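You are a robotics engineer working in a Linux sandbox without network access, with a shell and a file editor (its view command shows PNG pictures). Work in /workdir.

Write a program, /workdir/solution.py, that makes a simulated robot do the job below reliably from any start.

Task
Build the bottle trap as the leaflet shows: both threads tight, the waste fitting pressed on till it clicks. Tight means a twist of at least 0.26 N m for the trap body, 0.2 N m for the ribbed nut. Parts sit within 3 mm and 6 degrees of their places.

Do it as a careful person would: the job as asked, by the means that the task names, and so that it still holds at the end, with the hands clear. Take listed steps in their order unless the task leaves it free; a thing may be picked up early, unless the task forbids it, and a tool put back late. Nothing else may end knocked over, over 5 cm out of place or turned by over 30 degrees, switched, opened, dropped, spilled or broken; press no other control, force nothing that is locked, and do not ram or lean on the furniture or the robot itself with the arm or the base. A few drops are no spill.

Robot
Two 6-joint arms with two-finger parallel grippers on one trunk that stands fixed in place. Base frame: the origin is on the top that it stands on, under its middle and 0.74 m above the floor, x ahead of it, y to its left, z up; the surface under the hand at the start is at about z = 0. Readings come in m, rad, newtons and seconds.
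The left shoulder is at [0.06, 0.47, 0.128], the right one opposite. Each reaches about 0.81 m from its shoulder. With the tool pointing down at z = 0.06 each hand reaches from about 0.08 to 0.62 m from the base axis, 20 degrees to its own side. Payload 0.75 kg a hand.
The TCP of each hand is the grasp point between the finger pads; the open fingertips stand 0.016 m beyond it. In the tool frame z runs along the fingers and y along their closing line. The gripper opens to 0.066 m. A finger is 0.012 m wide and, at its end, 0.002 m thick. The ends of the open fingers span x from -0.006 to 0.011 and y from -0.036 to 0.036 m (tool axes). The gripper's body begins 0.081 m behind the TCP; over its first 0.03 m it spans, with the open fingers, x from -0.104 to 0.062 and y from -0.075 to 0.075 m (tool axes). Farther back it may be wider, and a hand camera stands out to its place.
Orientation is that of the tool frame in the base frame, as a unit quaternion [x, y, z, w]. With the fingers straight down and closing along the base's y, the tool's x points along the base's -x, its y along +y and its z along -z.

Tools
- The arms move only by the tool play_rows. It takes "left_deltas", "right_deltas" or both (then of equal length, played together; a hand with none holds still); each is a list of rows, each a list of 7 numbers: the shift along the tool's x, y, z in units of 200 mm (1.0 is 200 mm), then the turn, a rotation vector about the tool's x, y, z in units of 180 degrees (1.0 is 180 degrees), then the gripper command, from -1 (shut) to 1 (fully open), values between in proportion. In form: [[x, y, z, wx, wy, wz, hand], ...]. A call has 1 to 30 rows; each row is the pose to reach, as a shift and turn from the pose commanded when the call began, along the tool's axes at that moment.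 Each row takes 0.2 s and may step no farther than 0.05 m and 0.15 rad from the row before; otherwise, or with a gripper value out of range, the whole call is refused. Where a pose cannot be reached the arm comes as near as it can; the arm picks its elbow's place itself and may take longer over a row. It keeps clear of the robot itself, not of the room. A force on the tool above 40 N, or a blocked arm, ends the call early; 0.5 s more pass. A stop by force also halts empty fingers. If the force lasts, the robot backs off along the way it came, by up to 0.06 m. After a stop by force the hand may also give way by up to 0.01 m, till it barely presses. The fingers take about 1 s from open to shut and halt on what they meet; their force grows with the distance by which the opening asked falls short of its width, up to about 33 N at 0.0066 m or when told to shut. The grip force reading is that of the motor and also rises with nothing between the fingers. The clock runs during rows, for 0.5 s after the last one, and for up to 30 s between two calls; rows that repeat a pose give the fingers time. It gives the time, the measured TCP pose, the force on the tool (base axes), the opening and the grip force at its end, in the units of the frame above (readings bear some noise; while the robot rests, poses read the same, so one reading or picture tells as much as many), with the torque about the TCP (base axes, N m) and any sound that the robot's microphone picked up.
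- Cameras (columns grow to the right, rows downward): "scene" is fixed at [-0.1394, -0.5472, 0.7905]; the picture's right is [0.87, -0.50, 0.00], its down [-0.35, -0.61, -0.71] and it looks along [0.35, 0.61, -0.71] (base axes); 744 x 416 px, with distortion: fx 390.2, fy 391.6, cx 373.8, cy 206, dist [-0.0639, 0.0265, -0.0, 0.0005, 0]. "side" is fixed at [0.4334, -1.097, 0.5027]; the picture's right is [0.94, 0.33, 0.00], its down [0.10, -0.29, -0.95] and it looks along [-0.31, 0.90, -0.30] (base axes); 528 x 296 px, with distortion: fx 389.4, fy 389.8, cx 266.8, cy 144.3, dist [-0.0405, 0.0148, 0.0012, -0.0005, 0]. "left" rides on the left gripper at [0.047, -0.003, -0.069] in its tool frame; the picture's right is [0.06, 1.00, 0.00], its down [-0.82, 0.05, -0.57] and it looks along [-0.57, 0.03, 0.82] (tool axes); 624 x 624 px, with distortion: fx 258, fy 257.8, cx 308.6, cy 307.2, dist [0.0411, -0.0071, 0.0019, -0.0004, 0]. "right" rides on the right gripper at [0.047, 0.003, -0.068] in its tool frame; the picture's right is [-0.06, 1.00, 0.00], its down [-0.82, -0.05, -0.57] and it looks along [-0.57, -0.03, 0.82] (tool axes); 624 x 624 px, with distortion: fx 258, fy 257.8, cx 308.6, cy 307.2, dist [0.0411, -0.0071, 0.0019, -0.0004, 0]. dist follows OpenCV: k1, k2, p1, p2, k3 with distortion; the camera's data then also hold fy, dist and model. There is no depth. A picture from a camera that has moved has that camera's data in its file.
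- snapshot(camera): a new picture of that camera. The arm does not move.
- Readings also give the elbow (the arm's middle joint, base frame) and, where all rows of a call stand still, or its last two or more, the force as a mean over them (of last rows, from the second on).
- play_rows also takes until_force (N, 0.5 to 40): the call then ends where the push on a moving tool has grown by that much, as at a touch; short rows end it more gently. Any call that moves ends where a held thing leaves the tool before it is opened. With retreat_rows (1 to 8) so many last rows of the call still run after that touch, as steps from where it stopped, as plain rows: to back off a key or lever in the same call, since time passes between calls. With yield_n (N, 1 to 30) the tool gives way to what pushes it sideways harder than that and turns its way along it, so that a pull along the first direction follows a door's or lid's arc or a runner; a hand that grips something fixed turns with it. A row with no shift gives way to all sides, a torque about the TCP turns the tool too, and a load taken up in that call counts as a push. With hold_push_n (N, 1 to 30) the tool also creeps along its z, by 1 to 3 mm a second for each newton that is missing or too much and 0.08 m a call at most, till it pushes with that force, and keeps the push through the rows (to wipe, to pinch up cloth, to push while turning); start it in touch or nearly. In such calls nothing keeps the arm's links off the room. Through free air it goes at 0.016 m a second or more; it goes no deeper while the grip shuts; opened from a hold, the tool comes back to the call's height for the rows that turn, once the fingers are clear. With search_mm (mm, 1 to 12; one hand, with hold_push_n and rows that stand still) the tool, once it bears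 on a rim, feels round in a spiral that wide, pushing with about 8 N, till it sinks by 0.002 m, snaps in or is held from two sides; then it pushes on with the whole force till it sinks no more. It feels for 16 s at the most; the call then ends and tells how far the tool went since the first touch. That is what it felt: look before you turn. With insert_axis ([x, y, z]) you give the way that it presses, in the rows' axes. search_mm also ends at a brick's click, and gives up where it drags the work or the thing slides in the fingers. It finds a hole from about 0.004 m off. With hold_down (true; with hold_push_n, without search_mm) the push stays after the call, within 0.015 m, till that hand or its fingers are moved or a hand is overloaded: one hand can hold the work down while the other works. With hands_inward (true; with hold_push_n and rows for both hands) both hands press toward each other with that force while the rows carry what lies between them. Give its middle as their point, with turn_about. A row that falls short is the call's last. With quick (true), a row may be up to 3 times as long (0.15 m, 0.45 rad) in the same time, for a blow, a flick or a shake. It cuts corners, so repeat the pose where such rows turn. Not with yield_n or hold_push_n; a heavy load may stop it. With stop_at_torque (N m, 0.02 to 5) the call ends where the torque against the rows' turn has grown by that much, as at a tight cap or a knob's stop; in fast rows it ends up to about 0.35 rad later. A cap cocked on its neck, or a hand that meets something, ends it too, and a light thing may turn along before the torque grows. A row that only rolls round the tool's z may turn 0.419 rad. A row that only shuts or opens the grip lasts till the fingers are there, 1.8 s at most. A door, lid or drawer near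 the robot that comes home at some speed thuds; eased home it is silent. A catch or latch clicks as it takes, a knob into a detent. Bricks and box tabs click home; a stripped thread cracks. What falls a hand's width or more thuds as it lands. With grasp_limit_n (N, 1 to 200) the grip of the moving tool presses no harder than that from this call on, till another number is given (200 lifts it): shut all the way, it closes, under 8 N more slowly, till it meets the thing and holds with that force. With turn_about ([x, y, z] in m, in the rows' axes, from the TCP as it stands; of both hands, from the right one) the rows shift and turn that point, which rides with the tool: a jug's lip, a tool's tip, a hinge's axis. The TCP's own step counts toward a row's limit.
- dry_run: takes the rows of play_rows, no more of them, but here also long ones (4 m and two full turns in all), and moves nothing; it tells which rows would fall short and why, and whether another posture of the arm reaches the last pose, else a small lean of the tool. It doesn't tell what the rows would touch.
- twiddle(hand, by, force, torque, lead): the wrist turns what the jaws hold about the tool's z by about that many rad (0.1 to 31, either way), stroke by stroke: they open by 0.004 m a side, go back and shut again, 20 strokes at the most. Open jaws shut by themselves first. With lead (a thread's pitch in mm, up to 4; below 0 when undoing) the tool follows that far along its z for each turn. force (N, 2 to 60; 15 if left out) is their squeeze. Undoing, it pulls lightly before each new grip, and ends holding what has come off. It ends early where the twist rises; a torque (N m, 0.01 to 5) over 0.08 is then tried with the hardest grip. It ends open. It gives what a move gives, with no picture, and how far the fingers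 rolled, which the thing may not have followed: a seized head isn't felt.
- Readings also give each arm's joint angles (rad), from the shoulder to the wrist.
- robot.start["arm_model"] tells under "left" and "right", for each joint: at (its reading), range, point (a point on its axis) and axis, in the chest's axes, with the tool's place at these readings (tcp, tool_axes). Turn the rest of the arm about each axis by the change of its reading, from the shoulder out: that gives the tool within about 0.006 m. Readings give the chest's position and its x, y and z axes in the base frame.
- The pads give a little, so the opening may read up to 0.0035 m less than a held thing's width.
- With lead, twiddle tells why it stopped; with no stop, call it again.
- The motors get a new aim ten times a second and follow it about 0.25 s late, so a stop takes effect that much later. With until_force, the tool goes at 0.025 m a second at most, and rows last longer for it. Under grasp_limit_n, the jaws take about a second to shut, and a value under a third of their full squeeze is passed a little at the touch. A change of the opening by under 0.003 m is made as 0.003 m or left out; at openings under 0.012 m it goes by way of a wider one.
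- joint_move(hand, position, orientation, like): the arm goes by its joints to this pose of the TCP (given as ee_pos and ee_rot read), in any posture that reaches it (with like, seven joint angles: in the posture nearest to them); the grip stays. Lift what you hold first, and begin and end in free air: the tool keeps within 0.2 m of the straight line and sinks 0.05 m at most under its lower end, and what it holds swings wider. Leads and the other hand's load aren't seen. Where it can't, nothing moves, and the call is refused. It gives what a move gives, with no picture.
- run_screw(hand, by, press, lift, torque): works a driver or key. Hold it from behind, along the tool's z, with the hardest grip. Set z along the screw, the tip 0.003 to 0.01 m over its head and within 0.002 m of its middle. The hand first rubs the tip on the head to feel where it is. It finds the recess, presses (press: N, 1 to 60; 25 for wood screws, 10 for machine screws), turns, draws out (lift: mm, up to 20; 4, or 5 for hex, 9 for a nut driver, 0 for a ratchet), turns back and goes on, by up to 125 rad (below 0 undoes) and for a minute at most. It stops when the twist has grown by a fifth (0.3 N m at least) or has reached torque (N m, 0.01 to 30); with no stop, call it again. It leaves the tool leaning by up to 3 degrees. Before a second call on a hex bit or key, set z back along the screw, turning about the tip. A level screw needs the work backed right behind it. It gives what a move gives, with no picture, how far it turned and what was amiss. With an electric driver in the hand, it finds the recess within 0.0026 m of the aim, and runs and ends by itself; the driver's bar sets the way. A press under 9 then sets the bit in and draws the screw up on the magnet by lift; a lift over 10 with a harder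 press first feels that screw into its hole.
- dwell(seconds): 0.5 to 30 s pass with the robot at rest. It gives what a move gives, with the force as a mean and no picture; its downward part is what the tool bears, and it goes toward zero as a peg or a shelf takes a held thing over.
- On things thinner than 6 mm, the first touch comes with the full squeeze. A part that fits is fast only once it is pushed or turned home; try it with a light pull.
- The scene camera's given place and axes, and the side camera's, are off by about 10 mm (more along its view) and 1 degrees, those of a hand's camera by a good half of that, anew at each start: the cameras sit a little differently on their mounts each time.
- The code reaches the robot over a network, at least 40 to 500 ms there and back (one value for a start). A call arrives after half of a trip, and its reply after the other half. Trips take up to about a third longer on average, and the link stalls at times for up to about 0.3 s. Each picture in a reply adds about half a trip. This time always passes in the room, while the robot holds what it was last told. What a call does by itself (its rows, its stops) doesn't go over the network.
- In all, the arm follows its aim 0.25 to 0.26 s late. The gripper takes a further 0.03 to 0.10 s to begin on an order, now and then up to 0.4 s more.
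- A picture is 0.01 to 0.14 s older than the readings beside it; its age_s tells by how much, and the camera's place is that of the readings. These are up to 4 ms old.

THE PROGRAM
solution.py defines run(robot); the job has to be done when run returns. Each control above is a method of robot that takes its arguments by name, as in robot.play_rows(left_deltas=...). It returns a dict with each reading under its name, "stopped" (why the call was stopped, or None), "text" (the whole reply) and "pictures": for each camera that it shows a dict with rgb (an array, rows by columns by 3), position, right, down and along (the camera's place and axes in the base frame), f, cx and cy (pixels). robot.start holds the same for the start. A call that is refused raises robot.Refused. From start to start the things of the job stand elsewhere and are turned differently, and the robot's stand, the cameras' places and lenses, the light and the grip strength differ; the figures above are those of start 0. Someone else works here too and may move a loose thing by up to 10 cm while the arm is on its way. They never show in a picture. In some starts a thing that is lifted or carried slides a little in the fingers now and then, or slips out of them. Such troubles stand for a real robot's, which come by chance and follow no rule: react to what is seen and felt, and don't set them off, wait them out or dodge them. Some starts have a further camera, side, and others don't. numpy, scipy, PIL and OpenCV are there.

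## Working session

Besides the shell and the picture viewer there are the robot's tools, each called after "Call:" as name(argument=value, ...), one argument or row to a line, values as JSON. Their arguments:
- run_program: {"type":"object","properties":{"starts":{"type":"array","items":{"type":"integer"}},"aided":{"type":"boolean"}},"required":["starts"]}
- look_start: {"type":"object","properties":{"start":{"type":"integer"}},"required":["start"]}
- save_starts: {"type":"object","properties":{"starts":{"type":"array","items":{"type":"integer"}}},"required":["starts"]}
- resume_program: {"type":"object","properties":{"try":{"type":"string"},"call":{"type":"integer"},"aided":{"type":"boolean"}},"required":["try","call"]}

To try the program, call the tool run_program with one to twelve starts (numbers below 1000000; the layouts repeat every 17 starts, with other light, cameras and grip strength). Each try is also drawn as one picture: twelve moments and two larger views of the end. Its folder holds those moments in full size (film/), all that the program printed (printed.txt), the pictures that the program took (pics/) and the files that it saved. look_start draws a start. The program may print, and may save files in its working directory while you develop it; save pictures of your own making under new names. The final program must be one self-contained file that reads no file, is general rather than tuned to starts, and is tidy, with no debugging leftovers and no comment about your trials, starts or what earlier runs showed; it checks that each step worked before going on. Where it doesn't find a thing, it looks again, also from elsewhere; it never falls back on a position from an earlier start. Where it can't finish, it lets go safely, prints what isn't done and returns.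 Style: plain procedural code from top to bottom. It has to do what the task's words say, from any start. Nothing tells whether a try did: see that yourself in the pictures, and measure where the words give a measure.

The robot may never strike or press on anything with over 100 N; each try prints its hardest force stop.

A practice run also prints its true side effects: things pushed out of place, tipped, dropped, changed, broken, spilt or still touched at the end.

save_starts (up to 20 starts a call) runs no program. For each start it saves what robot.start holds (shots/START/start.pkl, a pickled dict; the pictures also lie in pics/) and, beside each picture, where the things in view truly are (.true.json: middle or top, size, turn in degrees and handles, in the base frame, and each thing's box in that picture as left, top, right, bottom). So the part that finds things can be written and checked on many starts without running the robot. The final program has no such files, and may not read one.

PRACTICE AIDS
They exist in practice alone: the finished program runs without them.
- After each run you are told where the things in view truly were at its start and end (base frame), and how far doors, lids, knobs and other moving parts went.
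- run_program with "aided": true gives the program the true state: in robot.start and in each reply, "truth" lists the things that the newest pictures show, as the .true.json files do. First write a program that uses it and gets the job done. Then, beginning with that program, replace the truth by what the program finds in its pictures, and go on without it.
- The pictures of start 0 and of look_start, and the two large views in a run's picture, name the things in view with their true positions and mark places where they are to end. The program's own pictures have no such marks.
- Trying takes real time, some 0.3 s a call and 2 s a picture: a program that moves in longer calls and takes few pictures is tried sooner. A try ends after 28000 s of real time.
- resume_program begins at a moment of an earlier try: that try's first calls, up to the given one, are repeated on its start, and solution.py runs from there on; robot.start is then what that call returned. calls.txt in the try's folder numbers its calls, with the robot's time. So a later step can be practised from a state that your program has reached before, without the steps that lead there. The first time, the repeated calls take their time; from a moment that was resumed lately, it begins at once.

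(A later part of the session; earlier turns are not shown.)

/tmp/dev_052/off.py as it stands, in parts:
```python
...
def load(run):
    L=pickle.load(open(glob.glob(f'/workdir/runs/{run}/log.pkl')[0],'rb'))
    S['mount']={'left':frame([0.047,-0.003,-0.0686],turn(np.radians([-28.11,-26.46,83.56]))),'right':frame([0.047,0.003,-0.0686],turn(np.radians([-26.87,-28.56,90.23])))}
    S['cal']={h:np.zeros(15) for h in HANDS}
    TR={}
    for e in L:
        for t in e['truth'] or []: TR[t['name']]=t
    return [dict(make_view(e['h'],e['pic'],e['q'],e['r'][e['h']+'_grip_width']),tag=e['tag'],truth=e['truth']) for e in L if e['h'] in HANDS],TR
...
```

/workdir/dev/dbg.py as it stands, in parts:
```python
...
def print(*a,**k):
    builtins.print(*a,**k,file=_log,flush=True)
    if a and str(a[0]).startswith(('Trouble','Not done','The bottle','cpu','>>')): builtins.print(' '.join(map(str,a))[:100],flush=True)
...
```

```bash
cd /workdir; cat dev/arm.py; cat dev/dbg.py; cat dev/mk.sh; cat dev/e3.py
```

```text
import cv2
import numpy as np
from scipy.ndimage import uniform_filter
from scipy.spatial import cKDTree
from scipy.spatial.transform import Rotation

HANDS = ('left', 'right')
UP = np.array([0.0, 0.0, 1.0])

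# ---------------------------------------------------------------- the arms

SHOULDER = {'left': np.array([0.06, 0.47, 0.128]), 'right': np.array([0.06, -0.47, 0.128])}
AXES = np.array([[0, 0, 1], [0, 1, 0], [0, 1, 0], [0, 0, 1], [0, 1, 0], [0, 0, 1.0]])
LINKS = np.array([[0, 0, 0], [0.05955, 0, 0.3], [0, 0, 0.3], [0, 0, 0], [0, 0, 0], [0, 0, 0.1998]])
SIGNS = {'left': np.array([-1, 1, 1, -1, 1, -1]), 'right': np.ones(6)}
LIMITS = np.array([[-3.0, -1.78, 0.42, -3.0, -1.8, -3.0], [3.0, 1.2, 3.05, 3.0, 2.17, 3.0]])
STIFFNESS = 300.0

S = {}


def need(condition, complaint):
    if not condition:
        raise RuntimeError(complaint)


def turn(vector):
    return cv2.Rodrigues(np.asarray(vector, float))[0]


def turn_of(matrix):
    return Rotation.from_matrix(matrix).as_rotvec()


def other(hand):
    return HANDS[hand == 'left']


def chain(hand, q):
    """Place, axes and Jacobian of the tool at these joint angles."""
    p, R, points, axes = SHOULDER[hand], np.eye(3), [], []
    for axis, link, angle in zip(AXES, LINKS, q):
        points.append(p)
        axes.append(R @ axis)
        R = R @ turn(axis * angle)
        p = p + R @ link
    axes = np.array(axes)
    return p, R, np.vstack([np.cross(axes, p - np.array(points)).T, axes.T])


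def truly(hand, q):
    """The same for joint readings, put right by the calibration."""
    p, R, J = chain(hand, q + S['cal'][hand][:6])
    return p + S['cal'][hand][12:], R, J


def solve(hand, p, R, q):
    """Joint readings, near q, at which the tool truly has this pose."""
    for _ in range(60):
        c, Rc, J = truly(hand, q)
        miss = np.r_[p - c, turn_of(R @ Rc.T)]
        if np.abs(miss).max() < 1e-6:
            break
        step = np.linalg.solve(J.T @ J + 1e-6 * np.eye(6), J.T @ miss)
        q = q + step / max(1, np.abs(step).max() / 0.3)
    return q


def joints(hand):
    """The joint readings, refined by the more finely read tool pose."""
    now = S['now']
    q = np.array(now[hand + '_joint angles'])[[0, 1, 3, 4, 5, 6]] * SIGNS[hand]
    p, R, J = chain(hand, q)
    miss = np.r_[now[hand + '_ee_pos'] - p, turn_of(Rotation.from_quat(now[hand + '_ee_rot']).as_matrix() @ R.T)]
    weight = np.repeat([1e4, 1e3], 3)
    rows = np.vstack([J * weight[:, None], 2e3 * np.eye(6)])
    return q + np.linalg.lstsq(rows, np.r_[miss * weight, np.zeros(6)], rcond=None)[0]


def pose(hand):
    return truly(hand, joints(hand))[:2]


def bearing(hand, p):
    return np.arctan2(p[1] - SHOULDER[hand][1], p[0] - SHOULDER[hand][0])


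def down(yaw, pitch=0.0, lean=0.0):
    """Fingers down, the camera looking toward yaw; pitch swings the fingers that way, lean to its left."""
    return turn([0, 0, yaw]) @ turn([lean, 0, 0]) @ turn([0, -pitch, 0]) @ np.diag([-1.0, 1.0, -1.0])


def wrap(angle, period=2 * np.pi):
    return (angle + period / 2) % period - period / 2


def posture(hand, p, R):
    """Joint readings for a pose, with the elbow up and the forearm unrolled."""
    wrist = p - LINKS[5, 2] * R[:, 2]
    toward = bearing(hand, wrist)
    out, high = np.linalg.norm((wrist - SHOULDER[hand])[:2]), wrist[2] - SHOULDER[hand][2]
    bend, crank = 2 * np.arccos(min(np.hypot(out, high) / 0.606, 0.999)), np.arctan2(LINKS[1, 0], LINKS[1, 2])
    rise = np.arctan2(out, high) - bend / 2
    pitch = np.pi - np.arctan2(R[:2, 2] @ [np.cos(toward), np.sin(toward)], -R[2, 2])
    roll = wrap(toward + np.pi / 2 - np.arctan2(R[1, 1], R[0, 1]))
    return solve(hand, p, R, np.array([toward, rise - crank, bend + crank, 0.0, pitch - rise - bend, roll]))


def call(name, **arguments):
    reply = getattr(S['robot'], name)(**arguments)
    if 'left_ee_pos' in reply:
        S['now'] = reply
    return reply


def slack(q):
    """By how much each joint trails its aim: the sag under its load, and the play that friction leaves."""
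    elbow = 0.05955 * np.cos(q[1]) + 0.3 * np.sin(q[1])
    load = 7.4 * elbow + 11.3 * (elbow + 0.3 * np.sin(q[1] + q[2])) + 0.7 * np.sin(q[1] + q[2] + q[4])
    return 1e-3 * np.array([0, -3.3 - 3.1 * load, -6.5, 0, 0, 0]), 1e-3 * np.array([2.7, 7 + 2 * abs(load), 7.8, 2.6, 3.5, 3.5])


def rows_for(hand, aims):
    p0, R0, _ = chain(hand, S['aim'][hand])
    poses = [chain(hand, aim) for aim in aims]
    return {hand + '_deltas': [[*(R0.T @ (p - p0) / 0.2), *(turn_of(R0.T @ R) / np.pi), S['grip'][hand]] for p, R, _ in poses]}


def play(hand, aims):
    reply = call('play_rows', **rows_for(hand, aims))
    S['aim'][hand] = aims[-1]
    S['snapped'] |= 'snap' in reply['text'] or 'click' in reply['text']
    if reply['stopped'] or 'out of reach' in reply['text']:
        S['adrift'] = set(HANDS)
        if 'left the tool' in reply['text'] and hand in S['held']:
            S['lost'][S['held'].pop(hand)[0]] = pose(hand)[0]
        raise RuntimeError(f'the {hand} arm was stopped: {reply["stopped"] or "out of reach"}')


def sync(hand):
    """Where the commanded pose isn't known, make it so by commanding the one that the arm has."""
    if hand in S['adrift']:
        S['adrift'].remove(hand)
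        q = joints(hand)
        S['aim'][hand] = q + slack(q)[0]
        p, R, _ = chain(hand, S['aim'][hand])
        try:
            call('joint_move', hand=hand, position=list(p), orientation=list(Rotation.from_matrix(R).as_quat()),
                 like=list(S['now'][hand + '_joint angles']))
        except S['robot'].Refused:
            S['adrift'].add(hand)


def follow(hand, path):
    """Play a path of joint angles, each aim set ahead by the joint's sag and friction."""
    sync(hand)
    for first in range(0, len(path), 28):
        part = path[first:first + 28]
        q = joints(hand)
        sag, band = slack(q)
        lead = np.clip((S['aim'][hand] - q - sag) / band, -2.0, 2.0)
        way = np.abs(part[-1] - q)
        edge = np.clip(0.75 + way / 0.04, 0, 1)
        aims = []
        for goal in part:
            sense = np.sign(goal - q)
            moving = (np.abs(goal - q) > 0.3e-3) & (way > 0.8e-3)
            lead = np.where(moving & (lead * sense < edge), sense * edge, lead)
            lead = np.where(way > 0.02, np.clip(lead, -1, 1), lead)
            sag, band = slack(goal)
            aims.append(goal + sag + lead * band)
            q = goal
        play(hand, aims + aims[-1:] * 2)


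def line(hand, p, R, step=0.025):
    """Move the tool along a straight line."""
    p0, R0 = pose(hand)
    spin = turn_of(R0.T @ R)
    count = int(max(np.linalg.norm(p - p0) / step, np.linalg.norm(spin) / 0.11)) + 1
    path = [joints(hand)]
    for share in np.arange(1, count + 1) / count:
        path.append(solve(hand, p0 + (p - p0) * share, R0 @ turn(spin * share), path[-1]))
    follow(hand, path[1:])


def rise(hand, height):
    p, R = pose(hand)
    line(hand, p + UP * height, R, 0.01)


def swing(hand, goal):
    """Move by the joints to these joint readings."""
    q = joints(hand)
    poses = [chain(hand, q + (goal - q) * share) for share in np.linspace(0, 1, 21)]
    pace = max(max(np.linalg.norm(b[0] - a[0]) / 0.03, np.linalg.norm(turn_of(a[1].T @ b[1])) / 0.115)
               for a, b in zip(poses, poses[1:]))
    count = int(20 * pace) + 1
    follow(hand, [q + (goal - q) * k / count for k in range(1, count + 1)])


def nudge(hand, step):
    """Move only the joints that step names, and leave all of them at ease."""
    sync(hand)
    q = joints(hand)
    sag, band = slack(q)
    rows = int(abs(step[1]) / 0.006) + 1
    push = [q + step * k / rows + sag + np.sign(step) * band for k in range(1, rows + 1)]
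    play(hand, push + push[-1:] * 2 + [q + step + sag] * 2)


def placed(hand, point=np.zeros(3)):
    """Where a point of the tool's frame is, and how it moves with each joint."""
    p, R, J = truly(hand, joints(hand))
    return p + R @ point, J[:3] + np.cross(J[3:].T, R @ point).T


def settle(hand, point, goal, gap=0.0, within=0.0006):
    """Work a point of the tool's frame to where the shoulder alone would lower it by gap onto the goal.

    The wrist does the fine work, since the other joints stick.
    """
    R = pose(hand)[1]
    for count in range(14):
        p, J = placed(hand, point)
        drop, *wrist = np.linalg.solve(J[:, [1, 3, 4]], goal - p)
        aside, high = np.linalg.norm(J[:2, 3:5] @ wrist), -J[2, 1] * drop - gap
        slow = 1 + max(count - 6, 0) / 2.5
        if aside < within * slow and abs(high) < max(0.0008, gap / 3) * slow:
            return
        if aside > 0.004:
            line(hand, goal + J[:, 1] * gap / J[2, 1] - R @ point, R, 0.004)
        else:
            step = np.array([0, -high / J[2, 1] * (abs(high) >= max(0.0008, gap / 3)), 0, *wrist, 0])
            step[3:5] *= np.abs(step[3:5]) * 0.2 > within / 2
            nudge(hand, step)
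    raise RuntimeError(f'the {hand} hand does not get to its place')


def sink(hand, depth):
    """Lower the tool by the shoulder alone, which keeps its line best; gives what it fell short by."""
    goal = pose(hand)[0][2] - depth
    for extra in (0, 0.001, 0.002, 0.004):
        p, J = placed(hand)
        if p[2] - goal < 0.001 or (extra and S['now'][hand + '_force'][2] > 14):
            break
        nudge(hand, np.eye(6)[1] * (goal - extra - p[2]) / J[2, 1])
    return pose(hand)[0][2] - goal


def slide(hand, point, goal):
    """Move a point of the tool's frame sideways by the wrist alone."""
    p, J = placed(hand, point)
    nudge(hand, np.r_[0, 0, 0, np.linalg.solve(J[:2, 3:5], (goal - p)[:2]), 0])


def ease(hand, height=0.002):
    """Lift the tool a little by the shoulder alone."""
    nudge(hand, np.eye(6)[1] * height / placed(hand)[1][2, 1])


def press(hand, force):
    """Aim so far beyond where the tool is that it pushes down with about this force; 0 sets the arm at ease."""
    sync(hand)
    q = joints(hand)
    sag, band = slack(q)
    aim = q + sag + np.eye(6)[1] * band[1] * (force > 0)
    aim[1:3] -= force * placed(hand)[1][2, 1:3] / STIFFNESS
    play(hand, [S['aim'][hand] + (aim - S['aim'][hand]) * min(k / 3, 1) for k in range(1, 6)])


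def roll(hand, angle):
    count = int(abs(angle) / 0.3) + 1
    play(hand, [S['aim'][hand] + np.eye(6)[5] * angle * min(k / count, 1) for k in range(1, count + 3)])


def twist(hand):
    """The torque with which the hand turns the work about the tool's z."""
    return -float(np.dot(S['now'][hand + '_wrist_torque'], pose(hand)[1][:, 2]))


def fingers(hand, width):
    grip = float(np.clip(width / 0.033 - 1, -1, 1))
    if grip != S['grip'][hand]:
        S['grip'][hand] = grip
        play(hand, [S['aim'][hand]] * 6)


def shut(hand):
    S['grip'][hand] = -1.0
    play(hand, [S['aim'][hand]] * 6)


def opening(hand):
    return S['now'][hand + '_grip_width']


import pickle,os,glob
np.set_printoptions(precision=3,suppress=True,linewidth=200)
LOG=[]; TRUTH={}; N=[0]
import builtins
_log=open('log.txt','w')
def print(*a,**k):
    builtins.print(*a,**k,file=_log,flush=True)
    if a and str(a[0]).startswith(('Trouble','Not done','The bottle','cpu','>>')): builtins.print(' '.join(map(str,a))[:100],flush=True)
_call=call; _look=look
def call(name,**kw):
    r=_call(name,**kw); N[0]+=1
    TRUTH.update({t['name']:t for t in r.get('truth',[])})
    if 'left_ee_pos' in r and (r['stopped'] or extras(r)): print('   !',N[0],name,*(extras(r) or [r['stopped']]))
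    return r
def extras(r): return [l for l in r['text'].split('\n') if l.strip() and not l.startswith(('left_','right_','chest','clock','left joints','right joints','stops so far'))]
def look(h):
    v=_look(h); LOG.append(dict(v,rgb=cv2.imencode('.jpg',np.ascontiguousarray(v['rgb']),[cv2.IMWRITE_JPEG_QUALITY,97,cv2.IMWRITE_JPEG_SAMPLING_FACTOR,cv2.IMWRITE_JPEG_SAMPLING_FACTOR_444])[1],n=N[0],truth=dict(TRUTH),cal={k:c.copy() for k,c in S['cal'].items()})); return v
def rep(h,tag=''):
    r=S['now']; p,R=pose(h)
    print(f"#{N[0]} {r['clock']:.0f}s {tag} {h} p",np.round(p*1000,1),'z',np.round(np.degrees(R[:2,2]),1),'q5',round(joints(h)[5],2),'F',r[h+'_force'],'T',r[h+'_wrist_torque'],'w',r[h+'_grip_width'],'g',r[h+'_gripper_force'])
def TT(n): return ([v for k,v in TRUTH.items() if k.endswith(n)]+[dict(centre=[0,0,0],yaw=0,tilt=0,foot_top_z=0)])[0]
def tell(*names):
    if not TRUTH: return
    call('snapshot',camera='scene')
    for n in dict.fromkeys(names):
        t=TT('cup' if n=='stack' else n); print('   TRUTH',n,t['centre'],'yaw',t['yaw'],'tilt',t['tilt'],t['foot_top_z'],{k:v for k,v in t.items() if k not in('name','centre','yaw','tilt','foot_top_z','size','box')} or '')
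def slim(o):
    if isinstance(o,dict): return {k:slim(v) for k,v in o.items() if k not in ('watch','robot','smooth','free','solid','pictures','now')}
    if isinstance(o,(list,tuple)): return type(o)(slim(v) for v in o)
    return o
def checkpoint(tag):
    call('dwell',seconds=0.5)
    pickle.dump((slim({k:v for k,v in S.items() if k!='survey' or tag=='0'}),N[0],TRUTH),open(f'state_{tag}.pkl','wb')); print('CHECKPOINT',tag,'call',N[0],'sim',round(S['now']['clock']),time.strftime('%H:%M:%S'))
def restore(robot,run,tag):
    s,N[0],t=pickle.load(open(glob.glob(f'/workdir/runs/{run}/state_{tag}.pkl')[0],'rb')); S.update(s); TRUTH.update(t)
    S['robot'],S['now']=robot,robot.start
    for n,l in list(S['stack'].items()): join(n,l)
def end(): pickle.dump((slim(LOG),slim({k:v for k,v in S.items() if k!='survey'})),open('log.pkl','wb'))
D=np.radians
def mm(v): return np.round(np.array(v)*1000,1)
def lag(h):
    q=joints(h); sag,band=slack(q); print('      q',q,'aim-q-sag',mm(S['aim'][h]-q-sag),'band',mm(band))

PATIENCE=5
import traceback,time
def TROUBLE(t): print('      at',' > '.join(f.name for f in traceback.extract_tb(t.__traceback__)[1:]),'call',N[0])
def neighbours(name,view):
    out=[]
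    for part,T in S['things'].items():
        if part==name: continue
        eye=np.linalg.inv(camera(view)); oth=around(part,view)
        n=len(part_outline(view,part,eye@T,[(a,eye@b) for a,b in oth])[1])
        if n>20: out.append((part,n,round(refine(part,T,[view],[0.002,0.002,0.001,0,0,0],(4,2),oth)[1],2)))
    print('   near',out)
_run=run
def run(robot):
    try: _run(robot)
    finally: end(); print('cpu',round(time.process_time()))
def resume(run_,tag,first):
    global wake
    RUN[0]=run_
    def wake(robot): S.update(tried=[],bench=BENCH); restore(robot,run_,tag); S['step']=first; old_state()
def old_state():
    if 'ridges' not in S:
        now=S['things']; S['things']=pickle.load(open(glob.glob(f'/workdir/runs/{RUN[0]}/state_0.pkl')[0],'rb'))[0]['things']; note_ridges(); S['things']=now
        if 'stack' in now: S['bench']=now['stack'][:3,3].copy()
RUN=[None]

def note(hand,rim,away,tag):
    name,T=S['held'][hand]; d=placed(hand,T[:3,3])[0]-rim; t=''
    if TRUTH: call('snapshot',camera=hand); t=TT(name); t=(t['centre'],t['tilt'],t['foot_top_z'])
    print('   hook',name,tag,mm([d@away,d@np.cross(UP,away),d[2]]),'F',S['now'][hand+'_force'],t)
#!/bin/bash
cd /workdir/dev; cat arm.py eye.py cal.py parts.py find.py room.py $( [ -f job.py ] && echo job.py ) dbg.py $1.py > ../solution.py; python3 -m py_compile ../solution.py

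resume('052_start86','4',5)
STEPS=STEPS[:6]
```

```bash
cd /workdir; cat dev/room.py
```

```text
# ---------------------------------------------------------------- getting about

SIDE = {'left': 1, 'right': -1}
BENCH = np.array([0.165, 0.0, 0.0])
WIDE = 0.066
GIRTH = {name: 1e-3 * max(r for r, _ in section) for name, section in SECTIONS.items()}


def box(x, y, z):
    steps = [np.linspace(*span, max(2, int((span[1] - span[0]) / 0.014) + 1)) for span in (x, y, z)]
    return np.array(np.meshgrid(*steps)).reshape(3, -1).T


def hand_points(width):
    """Points on the fingers, the gripper's body, the cameras and the wrist, in the tool's frame."""
    tip = np.array([[-0.002, 0, 0.016], [0.009, 0, 0.016], [-0.002, 0.003, 0.016], [0.009, 0.003, 0.016]])
    knuckle = np.array([[-0.027, 0.005, -0.05], [0.03, 0.005, -0.05], [-0.02, 0.032, -0.05], [0.03, 0.032, -0.05]])
    finger = np.vstack([np.linspace(tip, knuckle, 8).reshape(-1, 3), box((-0.025, 0.028), (0.005, 0.036), (-0.08, -0.05))])
    finger += [0, width / 2, 0]
    return np.vstack([finger, finger * [1, -1, 1], box((-0.035, 0.035), (-0.075, 0.075), (-0.11, -0.081)),
                      box((-0.104, -0.04), (-0.024, 0.024), (-0.13, -0.09)), box((0.035, 0.064), (-0.02, 0.02), (-0.09, -0.063)),
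                      box((-0.035, 0.035), (-0.035, 0.035), (-0.23, -0.125))])


def shell(name):
    """Points on a part's walls."""
    angles, points = np.radians(np.arange(0, 360, 30)), []
    for piece, inner in PIECES[name]:
        section = 1e-3 * np.array(SECTIONS[piece], float)
        for a, b in zip(section, np.roll(section, -1, 0)):
            for r, z in np.linspace(a, b, 1 + int(abs(b[1] - a[1]) / 0.02), endpoint=False):
                points.append(carry(inner, np.c_[r * np.cos(angles), r * np.sin(angles), np.full(12, z)]))
    return np.vstack(points)


def burden(hand, width):
    """Points on the hand and on what it holds, in the tool's frame."""
    if hand not in S['held']:
        return hand_points(width)
    name, T = S['held'][hand]
    return np.vstack([hand_points(width), carry(T, shell(name))])


def beyond(lengths):
    """How far the nearest point stays from a body, given by how much each lies beyond its sides."""
    return (np.linalg.norm(np.maximum(lengths, 0), axis=1) + np.minimum(lengths.max(1), 0)).min()


def gaps(points):
    """How far these points stay from the mast, the places where the leaflet may lean, the arms' bases and each part."""
    x, y, z = points.T
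    found = {'mast': (np.hypot(x, y) - np.where(z < 0.1, 0.05, 0.03)).min(),
             'leaflet': np.maximum(0.2 + 0.4 * z - np.abs(x - 0.115), np.abs(y) - 0.34).min(),
             'bases': beyond(np.c_[np.hypot(x - SHOULDER['left'][0], np.abs(y) - SHOULDER['left'][1]) - 0.09 - 0.02 * (z < 0.04), z - 0.17])}
    for name, T in S['things'].items():
        for piece, inner in PIECES[name]:
            x, y, z = carry(np.linalg.inv(T @ inner), points).T
            gap = beyond(np.c_[np.hypot(x, y) - GIRTH[piece], np.abs(z - HEIGHT[piece] / 2) - HEIGHT[piece] / 2])
            found[name] = min(gap, found.get(name, gap))
    return found


def clearance(points, but=None):
    return min(gap for name, gap in gaps(points).items() if name != but)


def off_ridges(points):
    """How far these points stay from the trays' rims, ribs and pegs."""
    return min(beyond(np.abs(carry(np.linalg.inv(T), points)) - size) for T, size in S['ridges'])


def ground(p):
    """The point of the table or of a tray's floor under this place."""
    return np.r_[p[:2], FLOOR * (off_trays(p) < 0)]


def arm_points(hand):
    """Points round an arm's links and on its hand, as it stands."""
    T = frame(*pose(hand))
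    links = np.linspace([SHOULDER[hand], S['now'][hand + '_elbow']], [S['now'][hand + '_elbow'], carry(T, -LINKS[5])], 12)
    sleeve = 0.045 * np.r_[np.eye(3), -np.eye(3)]
    return np.vstack([(links.reshape(-1, 1, 3) + sleeve).reshape(-1, 3), carry(T, burden(hand, opening(hand)))])


def off_trays(p):
    """How far a place lies outside the trays (below 0 on one of them)."""
    return min((np.abs(carry(np.linalg.inv(T), p)[:2]) - TRAY[:2]).max() for T in S['trays'].values())


def attains(hand, q, p):
    return bool((q > LIMITS[0]).all() and (q < LIMITS[1]).all() and np.linalg.norm(truly(hand, q)[0] - p) < 1e-4)


def reachable(hand, p, R):
    return attains(hand, posture(hand, p, R), p)


def passable(hand, path):
    """Whether the arm can follow this path of joint readings clear of the robot itself."""
    sync(hand)
    rows = np.array(rows_for(hand, path)[hand + '_deltas'])
    for before, row in zip(rows, rows[1:]):
        if np.linalg.norm(row[3:6] - before[3:6]) > 1:
            row[3:6] *= 1 - 2 / np.linalg.norm(row[3:6])
    text = call('dry_run', **{hand + '_deltas': rows.tolist()})['text']
    if 'fall short' in text: print('   dry', mm(truly(hand, path[-1])[0]), text[:38], text[text.find('('):][:120])  #D
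    return 'fall short' not in text


def route(hand, p, R, lift=0.0, strict=False):
    """A way up, across and down by at least lift to a pose, as postures; None where there is none.

    It goes no higher than it takes to pass clear of the parts, and round the mast if need be.
    If not strict, the best way is taken even where it may graze a part.
    """
    if not (reachable(hand, p, R) and reachable(hand, p + UP * lift, R)):
        return None
    p0, R0 = pose(hand)
    points, neighbour = burden(hand, opening(hand)), cKDTree(arm_points(other(hand)))

    def margins(path):
        swept = np.vstack([carry(frame(*truly(hand, q)[:2]), points) for q in path])
        apart = neighbour.query(swept, distance_upper_bound=0.05)[0].min()
        return np.array([swept[:, 2].min() - 0.015, apart - 0.015, *gaps(swept).values()])

    def across(way):
        return np.vstack([np.linspace(a, b, 24 // (len(way) - 1) + 1)[:-1] for a, b in zip(way, way[1:])] + way[-1:])

    first, last, ways = joints(hand), posture(hand, p, R), []
    wanted = np.minimum(np.minimum(margins([first]), margins([last])) - 0.003, 0.022)
    wanted[4:] = 0.018
    a, b = first, posture(hand, p + UP * lift, R)
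    for height in np.arange(min(p0[2], p[2], 0.3), 0.31, 0.015):
        ends = [np.r_[end[:2], max(end[2], height)] for end in (p0, p + UP * lift)]
        higher = solve(hand, ends[0], R0, a)
        if np.abs(higher - a).max() < 0.3 and attains(hand, higher, ends[0]):
            a = higher
        if reachable(hand, ends[1], R):
            b = posture(hand, ends[1], R)
        middle, axes, _ = truly(hand, (a + b) / 2)
        hubs = [np.array([0.2, np.clip(y, -0.25, 0.25), middle[2]]) for y in (middle[1], max(p0[1], p[1], key=abs))]
        for detour in [[], *([posture(hand, hub, axes)] for hub in hubs if reachable(hand, hub, axes))]:
            way = [a, *detour, b]
            lack = np.maximum(wanted - margins(across(way)), 0) * np.where(np.arange(len(wanted)) == 2, 0.5, 1)
            ways.append((lack.max() + 0.015 * height + 0.001 * len(detour), lack, way))
            if lack[2] < 0.001:
                break
        if lack.max() < 0.002:
            break
    for _, lack, way in sorted(ways, key=lambda option: option[0])[:3]:
        if not (strict and lack[4:].max() > 0.019) and passable(hand, [(first + way[0]) / 2, *across(way), (way[-1] + last) / 2, last]):
            if lack.max() > 0.006: print('   route', hand, len(way), 'lack', mm(lack), mm(p), 'height', mm(truly(hand, way[0])[0][2]))  #D
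            return [*way, last]
    return None


def travel(hand, p, R, way=None):
    way = way or route(hand, p, R)
    need(way, f'a place is beyond the {hand} arm')
    top, axes, _ = truly(hand, way[0])
    if top[2] > pose(hand)[0][2] + 0.001:
        line(hand, top, axes)
    for q in way[1:-1]:
        swing(hand, q)
    if truly(hand, way[-2])[0][2] > p[2] + 0.001:
        line(hand, p, R)


def visit(hand, p, yaw=0.0, pitch=0.0, lean=0.0):
    """Go to a place above the parts, if it can be reached; the angles are in degrees, yaw counted from the arm's bearing."""
    p = np.array(p, float)
    R = down(bearing(hand, p) + SIDE[hand] * np.radians(yaw), np.radians(pitch), SIDE[hand] * np.radians(lean))
    way = clearance(carry(frame(p, R), hand_points(WIDE)), 'leaflet') > 0.012 and route(hand, p, R, strict=True)
    if way:
        travel(hand, p, R, way)
    return bool(way)


def park(hand):
    p = np.array([0.2, SIDE[hand] * 0.45, 0.3])
    if np.linalg.norm(pose(hand)[0] - p) > 0.02:
        travel(hand, p, down(bearing(hand, p)))


def views_from(hand, spot, stations):
    """Look from each station: x and y (to the hand's own side) from the spot, height, and the angles of visit."""
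    return [look(hand) for x, y, z, *angles in stations if visit(hand, [spot[0] + x, spot[1] + SIDE[hand] * y, z], *angles)]


# ---------------------------------------------------------------- keeping track of the parts

SURE, SEEN = 0.45, 0.32

# Levels of a part's base on the stack: where it has to be lined up, where it is let go, and where it is home.
LEVELS = {'ring': (0.048, 0.047, 0.036), 'body': (0.048, 0.046, 0.04), 'tube': (0.118, 0.049, 0.0482),
          'washer': (0.1732, 0.1225, 0.1207), 'nut': (0.154, 0.112, 0.1055), 'fitting': (0.1732, 0.1535, 0.151),
          'strainer': (0.195, 0.1815, 0.181)}


def calibrate_on_tray(hand):
    """Calibrate one arm on the tray beside it; gives the views, a picture of the fingers alone and the tray's pose."""
    views = views_from(hand, [0.14, SIDE[hand] * 0.23], [(0, 0, 0.28, 0), (0, 0, 0.26, -85), (0, 0, 0.26, 85)])
    need(views, f'the {hand} hand does not get above its tray')
    tray = max((find_tray(view) for view in views), key=lambda guess: guess[0])[1]
    views += views_from(hand, tray[:2, 3], [(0.02, -0.03, 0.2, 165, -10), (-0.02, 0.09, 0.2, 0, 15), (0.07, 0.02, 0.21, 0, 0, -25),
                                            (-0.06, 0.02, 0.21, 0, 0, 25), (0, -0.04, 0.24, 0, -25), (0, -0.17, 0.2, 0)])
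    shadow = {hand: dict(views[0], rgb=np.uint8(np.sort([view['rgb'] for view in views], 0)[-3:].mean(0)))}
    calibrate([], shadow, {}, [45, 30, 15, 8, 4, 2])
    guesses = [find_tray(view) for view in views[:3]]
    best = int(np.argmax([match for match, _ in guesses]))
    views.insert(0, views.pop(best))
    tray = {hand: guesses[best][1]}
    for count in (1, 2, 3, 4, 6, len(views)):
        calibrate(views[:count], shadow, tray, [30, 20, 10, 4] if count < 4 else [15, 6, 3])
    park(hand)
    return views, shadow, tray


def note_ridges():
    """Keep, as boxes, the trays' rims, the ribs on which the rubber rings lie and the peg on which the tube stands."""
    S['ridges'] = [(T @ frame(side * TRAY[:3] * axis), np.where(axis, 0.003, TRAY[:3]))
                   for T in S['trays'].values() for side in (-0.98, 0.98) for axis in np.eye(3)[:2]]
    for name, size in (('ring', (0.007, 0.036, RIB)), ('washer', (0.007, 0.026, RIB)), ('tube', (0.013, 0.013, 0.018))):
        T = S['things'].get(name)
        if T is not None and T[2, 2] > 0.9 and off_trays(T[:3, 3]) < 0:
            S['ridges'].append((frame(T[:3, 3] * [1, 1, 0], S['trays'][nearest_hand(T[:3, 3])][:3, :3]), size))


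def survey():
    """Calibrate both arms and find all parts."""
    views, shadows, trays = [], {}, {}
    S.update(things={}, lost={}, cal={hand: np.zeros(15) for hand in HANDS})
    for hand in HANDS:
        rise(hand, max(0.3 - pose(hand)[0][2], 0))
    for hand in HANDS:
        park(hand)
    for hand in HANDS:
        seen, shadow, tray = calibrate_on_tray(hand)
        views += seen
        shadows.update(shadow)
        trays.update(tray)
    calibrate(views, shadows, trays, [15, 8, 4, 2])
    for name in ('ring', 'washer', 'nut', 'cup', 'tube', 'fitting', 'body', 'strainer'):
        T, share = find(name, views, S['things'])
        print('  found', name, mm(T[:3, 3]), round(T[2, 2], 2), round(share, 2))  #D
        if share > SURE:
            S['things'][name] = T
        else:
            lose(name, BENCH)
    for hand in HANDS:
        views += views_from(hand, S['things'].get('cup', frame(BENCH))[:2, 3], [
            (0, 0.01, 0.22, 0), (0.02, 0, 0.14, 90), (0.02, 0, 0.14, -90), (0, 0.02, 0.13, 0), (0, 0.05, 0.17, 0, 30), (0, 0.01, 0.19, 165)])
        park(hand)
    things = {**trays, **S['things']}
    shares = calibrate(views, shadows, things, [6, 3, 2])
    S['trays'], S['things'] = {hand: things.pop(hand) for hand in HANDS}, things
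    S['holder'] = nearest_hand(sum((T[:3, 3] * (1 if name in ('ring', 'body', 'tube') else -1) for name, T in things.items() if name != 'cup'), BENCH))
    note_ridges()
    print('  shares', np.round(np.percentile([s for s in shares if s], [10, 50, 90]), 2))  #D
    need(np.median([share for share in shares if share]) > SURE, 'the cameras do not agree on the trays')


def lose(name, place):
    S['things'].pop(name, None)
    S['lost'][name] = place


def nearest_hand(p):
    return HANDS[int(p[1] < 0)]


def on_stack(level):
    return S['things']['stack'] @ frame(UP * level)


def seek(name):
    """Look for a part that has gone, first round its last place and then all over the table; it may have dropped into its seat."""
    views, last = [], S['lost'][name]
    S['seeks'] += 1
    skew, high = 17 * (S['seeks'] % 3 - 1), 0.22 + max(HEIGHT.get('stack', 0) - 0.165, 0)
    for spot in (last, BENCH + [0, 0.04, 0], BENCH - [0, 0.04, 0], *(T[:3, 3] for T in S['trays'].values())):
        hand = nearest_hand(spot)
        spot = np.clip(spot[:2], [0.13, -0.3], [0.22, 0.3])
        views += views_from(hand, spot, [(0, 0.03, high + 0.03, skew), (0.03, 0.03, high + 0.02, 80 + skew), (0, 0.08, high, skew, 20),
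                                         (0.03, 0.03, high + 0.02, skew - 80), (0, -0.02, high + 0.03, skew, -25), (0.04, 0.05, high, 150)])
        park(hand)
        if views:
            missing(views)
        seat = [on_stack(LEVELS[name][1])] if 'stack' in S['things'] and name in LEVELS else []
        T, share = find(name, views[-12:], S['things'], seat)
        print('  sought', name, mm(T[:3, 3]), round(T[2, 2], 2), round(share, 2), len(views)); tell(name)  #D
        if share < SURE:
            continue
        del S['lost'][name]
        at = carry(np.linalg.inv(on_stack(0)), T[:3, 3]) if seat else np.ones(3)
        if np.hypot(*at[:2]) < 0.006 and T[2, 2] > 0.9 and at[2] < LEVELS[name][0] - 0.001:
            return seated(name, T, at[2])
        S['things'][name] = T
        return
    lose(name, BENCH)


def around(name, view):
    """The parts that may hide this one in the view."""
    held = [(part, frame(*pose(hand)) @ T) for hand, (part, T) in S['held'].items()]
    return [(part, T) for part, T in [*S['things'].items(), *held] if part != name]


def sight(name, view, span=0.008):
    """Put a part's place right by this view."""
    T = S['things'][name]
    if name == 'stack' and S['steady']:
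        spread = [0.002, 0.002, 0.0005, 0.015, 0.015, 0.1]
    elif T[2, 2] < 0.997:
        spread = [0.002, 0.002, 0.001, 0.04, 0.04, 0.06]
    else:
        spread = [0.002, 0.002, 0.0005, 0, 0, 0.1 * (name in ('body', 'stack'))]
    P, share = locate(name, [T], view, (span, span, 0), spread, around(name, view))
    print('   sight', name, mm(P[:3, 3]), 'moved', mm(P[:3, 3] - T[:3, 3]), 'tilt', np.degrees(P[:2, 2]).round(1), round(share, 2))  #D
    if share < SEEN:
        lose(name, T[:3, 3])
    need(share >= SEEN, f'the {name} is not where it was')
    S['things'][name] = P


def missing(views, but=None):
    """The parts that should show in these views and don't; they count as lost from now on."""
    gone = []
    for name, T in S['things'].items():
        view = clearest(views, carry(T, UP * HEIGHT[name] / 2), 1)[0]
        eye, others = np.linalg.inv(camera(view)), around(name, view)
        middle = carry(eye @ T, UP[None] * HEIGHT[name] / 2)
        if name == but or (name == 'stack' and S['steady']) or np.linalg.norm(middle) > 0.35 or not in_sight(view, middle, [])[0]:
            continue
        if len(part_outline(view, name, eye @ T, [(part, eye @ P) for part, P in others])[1]) > 60:
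            share = refine(name, T, [view], (0.002, 0.002, 0.001, 0, 0, 0), others=others)[1]
            if share < 0.4: print('   doubt', name, round(share, 2))  #D
            if share < 0.2:
                gone.append(name)
    for name in gone:
        lose(name, S['things'][name][:3, 3])
    return gone


def inspect(hand, view):
    """See how the part sits in the fingers, where it may have slid or swung; tells whether it is there."""
    name, T = S['held'][hand]
    span, spread = (0.004, 0.004, 0.004), (0.002, 0.002, 0.002, 0.05, 0.05, 0.05)
    if name in HUE:
        span, spread = (0.003, 0, 0.001), (0.002, 0.0004, 0.0008, 0.015, 0.015, 0)
    P, share = locate(name, [T], view, span, spread, held=True)
    if share < SURE + 0.1:
        pivots = [frame(PAD) @ frame(0, turn([0, angle, 0])) @ frame(-PAD) for angle in np.arange(-0.45, 0.5, 0.1)]
        slid, more = locate(name, [pivot @ T for pivot in pivots], view, (0.006, span[1] / 2, 2 * span[2]),
                            (*spread[:4], 0.05, spread[5]), held=True)
        if more > max(share + 0.1, SURE):
            P, share = slid, more
    share *= name not in HUE or tint(name, tool(view) @ P, [view])
    print('   held', name, mm(P[:3, 3]), 'tilt', np.degrees(P[:2, 2]).round(1), 'moved', mm(P[:3, 3] - T[:3, 3]), 'w', opening(hand), round(share, 2))  #D
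    if share >= SEEN:
        S['held'][hand] = name, P
    return share >= SEEN


def join(name, level):
    """Count the part as a piece of the stack, with its base at this level; with None, no longer."""
    S['stack'] = {part: z for part, z in {**S['stack'], name: level}.items() if z is not None}
    PIECES['stack'] = [(piece, frame(UP * z) @ inner) for part, z in S['stack'].items() for piece, inner in PIECES[part]]
    HEIGHT['stack'] = max(z + HEIGHT[part] for part, z in S['stack'].items())


def seated(name, T, level):
    """The same for a part that has the pose T; the body's outlet tells how the stack is turned."""
    if name == 'body':
        S['things']['stack'][:3, :3] = upright(T)[:3, :3]
    join(name, LEVELS[name][2] if name in HUE else max(level, LEVELS[name][2]))


def rest_of_stack(name):
    return [(part, on_stack(level)) for part, level in S['stack'].items() if part != name]


def gauge(name, view, span=0.004, aside=0.0):
    """The pose of one piece of the stack, fitted by itself, and the share of its outline that was found."""
    T, others = on_stack(S['stack'][name]), rest_of_stack(name)
    free, tilt = 0.0004 + aside / 2, 0.03 * (name in HUE)
    P, share = locate(name, [T], view, (aside, aside, span), (free, free, 0.003, tilt, tilt, 0.1 * (name == 'body')), others)
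    print('   gauge', name, mm(P[:3, 3]), 'moved', mm(P[:3, 3] - T[:3, 3]), round(share, 2), name in HUE and tint(name, P, [view], others))  #D
    return P, share * (name not in HUE or tint(name, P, [view], others))
```

```bash
cd /workdir; head -40 runs/053_start86/log.txt; cat /tmp/m2.py; cat dev/parts.py
```

```text
   grip right washer yaw 2 z [-0.  0. -1.] pitch 0 cost 3.4 None
   side [164.7   1.2   0.1] moved [ 0.2 -0.5  0.2] tilt [ 0.2 -0.2] 0.62 room 15.0
   side miss [ 0.4  0.5 -1.9]
#393 609s steady left p [165.   -1.1  85.6] z [ 12.5 -55.9] q5 0.04 F [0.4, 1.8, 0.0] T [0.02, 0.02, 0.02] w 0.0518 g 29.7
   grip right washer yaw 2 z [-0.  0. -1.] pitch 0 cost 3.4 None
   sight washer [  67.9 -211.5   12.2] moved [ 0.4 -0.1 -0.4] tilt [0. 0.] 0.72
   sight washer [  68.  -211.3   11.6] moved [ 0.1  0.2 -0.6] tilt [0. 0.] 0.77
#407 628s shut right p [  50.2 -207.4   31.2] z [-0.2  0.1] q5 0.04 F [-0.9, 1.7, -0.4] T [-0.06, -0.07, 0.03] w 0.0014 g 30.1
   held washer [  1.3 -18.   20. ] tilt [-0. -0.] moved [-2.5 -0.1  0.6] w 0.0014 0.0
Trouble: the washer is not in the fingers
      at <lambda> > drop_in > bring > grasp > need call 410
   held washer [  1.9 -17.9  18.5] tilt [-0. -0.] moved [-1.8  0.  -1. ] w 0.0014 0.0
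  sought washer [  67.1 -209.4   11.8] 1.0 0.83 6
   TRUTH washer [0.071, -0.209, 0.015] yaw -75.0 tilt 0 [0.012, 0.018] 
   grip right washer yaw -28 z [-0.  0. -1.] pitch 0 cost 6.1 None
   side [164.4   0.1   0.1] moved [-0.2 -1.6  0.2] tilt [ 0.3 -0.1] 0.64 room 15.0
   side miss [-0.   0.  -1.4]
#461 718s steady left p [165.1  -1.4  85.1] z [ 12.4 -55.9] q5 0.04 F [0.3, 1.2, -0.1] T [-0.29, -0.04, 0.0] w 0.0522 g 30.0
   grip right washer yaw -28 z [-0.  0. -1.] pitch 0 cost 6.1 None
   sight washer [  67.6 -209.    11.3] moved [ 0.5  0.4 -0.5] tilt [0. 0.] 0.78
   sight washer [  67.8 -209.    10.8] moved [ 0.2  0.1 -0.4] tilt [0. 0.] 0.77
#474 735s shut right p [  53.9 -196.5   29.5] z [0.1 0. ] q5 0.55 F [0.0, 0.3, 9.4] T [-0.42, 0.0, -0.02] w 0.0014 g 30.8
   held washer [  1.4 -18.   18.2] tilt [-0.1 -0. ] moved [-2.9 -0.1 -1.1] w 0.0014 0.0
Trouble: the washer is not in the fingers
      at <lambda> > drop_in > bring > grasp > need call 477
   held washer [  3.6 -17.9  19.9] tilt [-0.2  0. ] moved [-0.6  0.   0.7] w 0.0014 0.0
  sought washer [  66.8 -205.3   11.8] 0.91 0.85 6
   TRUTH washer [0.071, -0.203, 0.015] yaw -65.0 tilt 25 [0.003, 0.026] 
   grip right washer yaw -74 z [ 0.107 -0.405 -0.908] pitch 0 cost 2.7 None
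   side [164.4  -0.9  -0. ] moved [-0.2 -2.5  0.1] tilt [ 0.2 -0.1] 0.64 room 15.0
   side miss [-1.3 -0.1 -1.8]
#528 825s steady left p [165.1  -2.9  83.8] z [ 12.7 -55.9] q5 0.04 F [-0.5, 1.0, -0.2] T [-0.32, -0.06, -0.04] w 0.0518 g 29.6
   grip right washer yaw -74 z [ 0.107 -0.405 -0.908] pitch 0 cost 2.7 None
   sight washer [  67.3 -204.6   10.5] moved [ 0.4  0.7 -1.2] tilt [-5.5 22.3] 0.79
   sight washer [  67.6 -204.7   10. ] moved [ 0.3 -0.1 -0.5] tilt [-6.  21.9] 0.81
#542 844s shut right p [  73.1 -211.9   34.4] z [  6.1 -23.1] q5 1.39 F [0.4, 1.6, 1.0] T [-0.3, 0.11, -0.08] w 0.0014 g 29.8
   held washer [ 4.  18.  19.3] tilt [ 0.4 -0. ] moved [0.8 0.1 0.7] w 0.0014 0.0
Trouble: the washer is not in the fingers
      at <lambda> > drop_in > bring > grasp > need call 545
   held washer [ 4.  18.  19.3] tilt [ 0.5 -0.1] moved [0.9 0.1 0.7] w 0.0014 0.0
import pickle,numpy as np,cv2,sys
from PIL import Image
ims=[]
for a in sys.argv[1:]:
    run,n=a.split(':'); n=int(n)
    L,s=pickle.load(open(f'/workdir/runs/{run}/log.pkl','rb'))
    v=[v for v in L if v['n']<=n][-1]
    if v['rgb'].ndim<3: v['rgb']=cv2.imdecode(v['rgb'],1)
    im=cv2.resize(np.ascontiguousarray(v['rgb']),(468,468),interpolation=cv2.INTER_AREA); cv2.putText(im,f"{run[-2:]} {v['n']}",(3,15),0,0.5,(0,255,0)); ims.append(im)
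while len(ims)%3: ims.append(ims[0]*0)
Image.fromarray(np.vstack([np.hstack(ims[i:i+3]) for i in range(0,len(ims),3)])).save('/tmp/m1.png')


# ---------------------------------------------------------------- the parts

# Sections through the parts' walls: (radius, height) in mm, outward along the base and up the outside.
SECTIONS = {
    'cup': [(0, 0), (25.8, 0), (28.2, 3.7), (28, 35.8), (24, 35.8), (23.8, 47.8), (21, 46.9), (21, 5.4), (0, 5.4)],
    'ring': [(24.9, 0), (28.3, 0), (28.5, 4), (24.7, 4)],
    'body': [(24.6, 0), (28.6, 0), (28.6, 16.5), (28.1, 17), (28.1, 58), (26.6, 62), (19.3, 63.5), (19.3, 78), (16.4, 78),
             (16.4, 58), (24.6, 58)],
    'outlet': [(13, 22), (16, 22), (16, 55.5), (13, 55.5)],
    'tube': [(13.1, 0), (16.1, 0), (16.1, 69.8), (19, 69.8), (19, 72.5), (16.1, 72.5), (16.1, 125), (13.1, 124.4)],
    'washer': [(16.9, 0), (19.3, 0), (19.5, 6), (16.5, 6)],
    'nut': [(20.2, 0), (24.5, 0), (24.6, 26), (16.5, 26), (17, 22.4), (20.2, 22.4)],
    'fitting': [(16.6, 0), (20.1, 0), (20.1, 20), (23.2, 29), (23.4, 42), (29, 43), (29.1, 44.3), (22.6, 46), (20.4, 42),
                (20.4, 30), (13, 30), (13, 22), (16.4, 22)],
    'strainer': [(0, 0), (19.5, 0), (19.5, 8), (18.2, 10), (6.5, 10), (6.5, 33), (5.8, 34), (0, 34)],
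}
MARKS = {'tube': [(16.1, 100.5), (16.1, 103)]}
OUTLET = frame([0, 0, 0.036], turn([0, np.pi / 2, 0]))
PIECES = {name: [(name, np.eye(4))] for name in SECTIONS}
PIECES['body'].append(('outlet', OUTLET))
GRAIN = 0.00025


def solid(name):
    """The section as a raster, a little shrunk, for telling what it hides."""
    rasters = S.setdefault('solid', {})
    if name not in rasters:
        raster = np.zeros((520, 130), np.uint8)
        cv2.fillPoly(raster, [np.int32(np.round(1e-3 * np.array(SECTIONS[name]) / GRAIN + [0, 2]))], 1)
        rasters[name] = cv2.erode(raster, np.ones((3, 3), np.uint8))
    return rasters[name]


def blocked(name, points, eye):
    """Which of these points the piece hides from the eye, all in the piece's frame."""
    height = 1e-3 * max(z for _, z in SECTIONS[name])
    ray = eye - points
    length = np.linalg.norm(ray, axis=1, keepdims=True)
    ray = ray / length
    middle = UP * height / 2
    bound = np.hypot(height / 2, 0.03)
    nearest = ((middle - points) * ray).sum(1)
    near = np.flatnonzero((np.linalg.norm(points + nearest[:, None] * ray - middle, axis=1) < bound) & (nearest > -bound))
    hidden = np.zeros(len(points), bool)
    if len(near):
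        steps = np.maximum(nearest[near] - bound, 0.0008)[:, None] + np.arange(0, 2 * bound, 0.0012)
        path = points[near, None] + np.minimum(steps, length[near])[..., None] * ray[near, None]
        cells = np.stack([np.hypot(path[..., 0], path[..., 1]), path[..., 2]], -1) / GRAIN + [0, 2]
        hidden[near] = sample(solid(name), cells).any(1)
    return hidden


def contours(name, eye, gap):
    """Points and tangents of a piece's rims and flanks as seen from the eye, about gap apart."""
    section = 1e-3 * np.array(SECTIONS[name], float)
    walls = np.roll(section, -1, 0) - section
    outward = walls[:, ::-1] * [1, -1] / np.linalg.norm(walls, axis=1, keepdims=True)
    distance, toward = np.hypot(eye[0], eye[1]), np.arctan2(eye[1], eye[0])
    rims = [(corner, outward[k - 1], outward[k]) for k, corner in enumerate(section) if corner[0] > 0]
    rims += [(1e-3 * np.array(mark), np.array([1.0, 0.0]), np.array([1.0, 0.0])) for mark in MARKS.get(name, [])]
    points, tangents = [], []
    for (r, z), before, after in rims:
        angles = np.linspace(0, 2 * np.pi, max(16, int(2 * np.pi * r / gap)), endpoint=False)
        facing = [nr * (distance * np.cos(angles - toward) - r) + nz * (eye[2] - z) > 0 for nr, nz in (before, after)]
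        convex = before[0] * after[1] - before[1] * after[0] > 0
        sharp = before @ after < 0.6 or before @ after == 1
        angles = angles[(facing[0] & facing[1] & sharp) | ((facing[0] ^ facing[1]) & convex)]
        points.append(np.c_[r * np.cos(angles), r * np.sin(angles), np.full(len(angles), z)])
        tangents.append(np.c_[-np.sin(angles), np.cos(angles), np.zeros(len(angles))])
    for start, wall, (nr, nz) in zip(section, walls, outward):
        count = int(np.linalg.norm(wall) / gap)
        grazing = (nr * start[0] - nz * (eye[2] - start[1])) / (nr * distance) if nr > 0.3 else 1
        if count and abs(grazing) < 1:
            r, z = (start + (np.arange(count)[:, None] + 0.5) / count * wall).T
            for angle in toward + np.array([-1, 1]) * np.arccos(grazing):
                points.append(np.c_[r * np.cos(angle), r * np.sin(angle), z])
                tangents.append(np.tile([-nz * np.cos(angle), -nz * np.sin(angle), nr], (count, 1)))
    return np.vstack(points), np.vstack(tangents)


def in_sight(view, points, parts):
    """Which points of the camera's frame are hidden neither by the fingers nor by these parts, given as (name, pose)."""
    keep = (points[:, 2] > 0.02) & unhidden(view, project(view, points))
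    for part, where in parts:
        for piece, inner in PIECES[part]:
            back = np.linalg.inv(where @ inner)
            keep[keep] = ~blocked(piece, carry(back, points[keep]), back[:3, 3])
    return keep


def part_outline(view, name, T, others=(), spacing=3.0):
    """The visible edges of a part whose pose in the camera's frame is T, among other parts that may hide it."""
    eye = np.linalg.inv(T)[:3, 3]
    gap = max(0.0012, spacing * np.linalg.norm(eye) / view['lens'][0])
    points, tangents = [], []
    for piece, inner in PIECES[name]:
        p, t = contours(piece, carry(np.linalg.inv(inner), eye), gap)
        points.append(carry(inner, p))
        tangents.append(t @ inner[:3, :3].T)
    points, tangents = np.vstack(points), np.vstack(tangents)
    keep = in_sight(view, carry(T, points), [(name, T), *others])
    return view, points[keep], tangents[keep], 0
```

```bash
cd /workdir; python3 - <<'E'
import pickle
L,s=pickle.load(open('runs/053_start86/log.pkl','rb'))
print([v['n'] for v in L])
for v in L[:6]:
    print(v['n'],[ (t['centre'],t['tilt'],t['foot_top_z']) for k,t in v['truth'].items() if k.endswith('washer')])
E
sed -n 385,412p runs/053_start86/calls.txt | cut -c1-200; ls runs/053_start86 runs/053_start86/film
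```

```text
[388, 400, 403, 410, 412, 427, 431, 435, 439, 443, 447, 458, 468, 471, 477, 479, 494, 498, 502, 506, 510, 514, 525, 535, 538, 545, 549, 563, 567, 571, 575, 579, 583, 594, 604, 607, 613, 617, 631, 635, 639, 643, 647, 651, 662, 672, 675, 684, 688, 702, 706, 710, 714, 718, 722, 733, 743, 746, 754, 758]
388 [([0.072, -0.211, 0.015], 0, [0.012, 0.018])]
400 [([0.072, -0.211, 0.015], 0, [0.012, 0.018])]
403 [([0.072, -0.211, 0.015], 0, [0.012, 0.018])]
410 [([0.071, -0.21, 0.046], 0, [0.043, 0.049])]
412 [([0.071, -0.209, 0.047], 0, [0.044, 0.05])]
427 [([0.071, -0.209, 0.015], 0, [0.012, 0.018])]
385 595.5 s play_rows
386 597.6 s play_rows
387 599.2 s dwell
388 599.2 s snapshot
389 602.2 s play_rows
390 603.8 s play_rows
391 605.3 s play_rows
392 606.9 s play_rows
393 608.9 s play_rows
394 610.5 s play_rows
395 611.0 s dry_run
396 611.1 s dry_run
397 611.2 s dry_run
398 615.5 s play_rows
399 617.0 s dwell
400 617.1 s snapshot
401 618.4 s play_rows
402 619.9 s dwell
403 620.0 s snapshot
404 622.5 s play_rows
405 624.1 s play_rows
406 625.6 s play_rows
407 627.6 s play_rows
408 629.4 s play_rows
409 630.9 s dwell
410 631.0 s snapshot
411 632.8 s dwell
412 632.8 s snapshot
runs/053_start86:
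calls.txt
film
film.png
log.pkl
log.txt
pics
printed.txt
solution.py

runs/053_start86/film:
00_0s.png
01_36s.png
02_85s.png
03_146s.png
04_236s.png
05_325s.png
06_499s.png
07_690s.png
08_804s.png
09_915s.png
10_1084s.png
11_1211s.png
```

```bash
cd /workdir; python3 /tmp/m2.py 053_start86:403 053_start86:410 053_start86:477 053_start86:545 053_start86:613 053_start86:684; grep -n "def tint" -A28 dev/find.py; grep -n "HUE" dev/find.py
```

```text
188:def tint(name, T, views, others=()):
189-    """Whether a rubber ring's own colour shows along its top."""
190-    r = 1e-3 * np.mean([r for r, _ in SECTIONS[name]])
191-    angles = np.radians(np.arange(0, 360, 10))
192-    colours = [np.zeros(3)]
193-    for view in views:
194-        eye = np.linalg.inv(camera(view))
195-        points = carry(eye @ T, np.c_[r * np.cos(angles), r * np.sin(angles), np.full(36, HEIGHT[name])])
196-        keep = in_sight(view, points, [(part, eye @ where) for part, where in others])
197-        colours += list(sample(view['rgb'], project(view, points)[None])[0][keep])
198-    return np.median(coloured(name, colours)) > 0.25
199-
200-
201-def aim_outlet(T, outlet, views):
202-    """Turn a part about its axis so that its outlet lies where the views show it."""
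203-    def match(P):
204-        total = []
205-        for view in views:
206-            seen = np.linalg.inv(camera(view)) @ P
207-            _, points, tangents, _ = part_outline(view, 'outlet', seen @ outlet, [('barrel', seen)])
208-            if len(points):
209-                shift, clear = seek_edges(view, *normals(view, carry(seen @ outlet, points), tangents @ (seen @ outlet)[:3, :3].T), 3, 0)
210-                total += list(clear ** 3 / (1 + (shift / 2) ** 2))
211-        return sum(total) / (len(total) + 30)
212-    turned = [T @ frame(0, turn(UP * angle)) for angle in np.radians(np.arange(0, 360, 6))]
213-    return max((P for P in turned if P[2, 0] > -0.4), key=match)
214-
215-
216-def find(name, views, known, hints=()):
9:HUE = {'ring': np.array([-1.0, 0.0, 1.0]), 'washer': np.array([1.0, -1.0, 0.0])}
83:    return colours @ HUE[name] / (colours.max(-1) + 10)
220:    for guesses in [ring_guesses] if name in HUE else [standing_guesses, lambda *_: hints, lying_guesses, inverted_guesses, leaning_guesses]:
223:            if name not in HUE and any(np.linalg.norm(carry(P, UP * HEIGHT[part] / 2) - middle) < 0.025 for part, P in others):
228:            if share > best[1] and (name not in HUE or tint(name, T, near, others)):
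```

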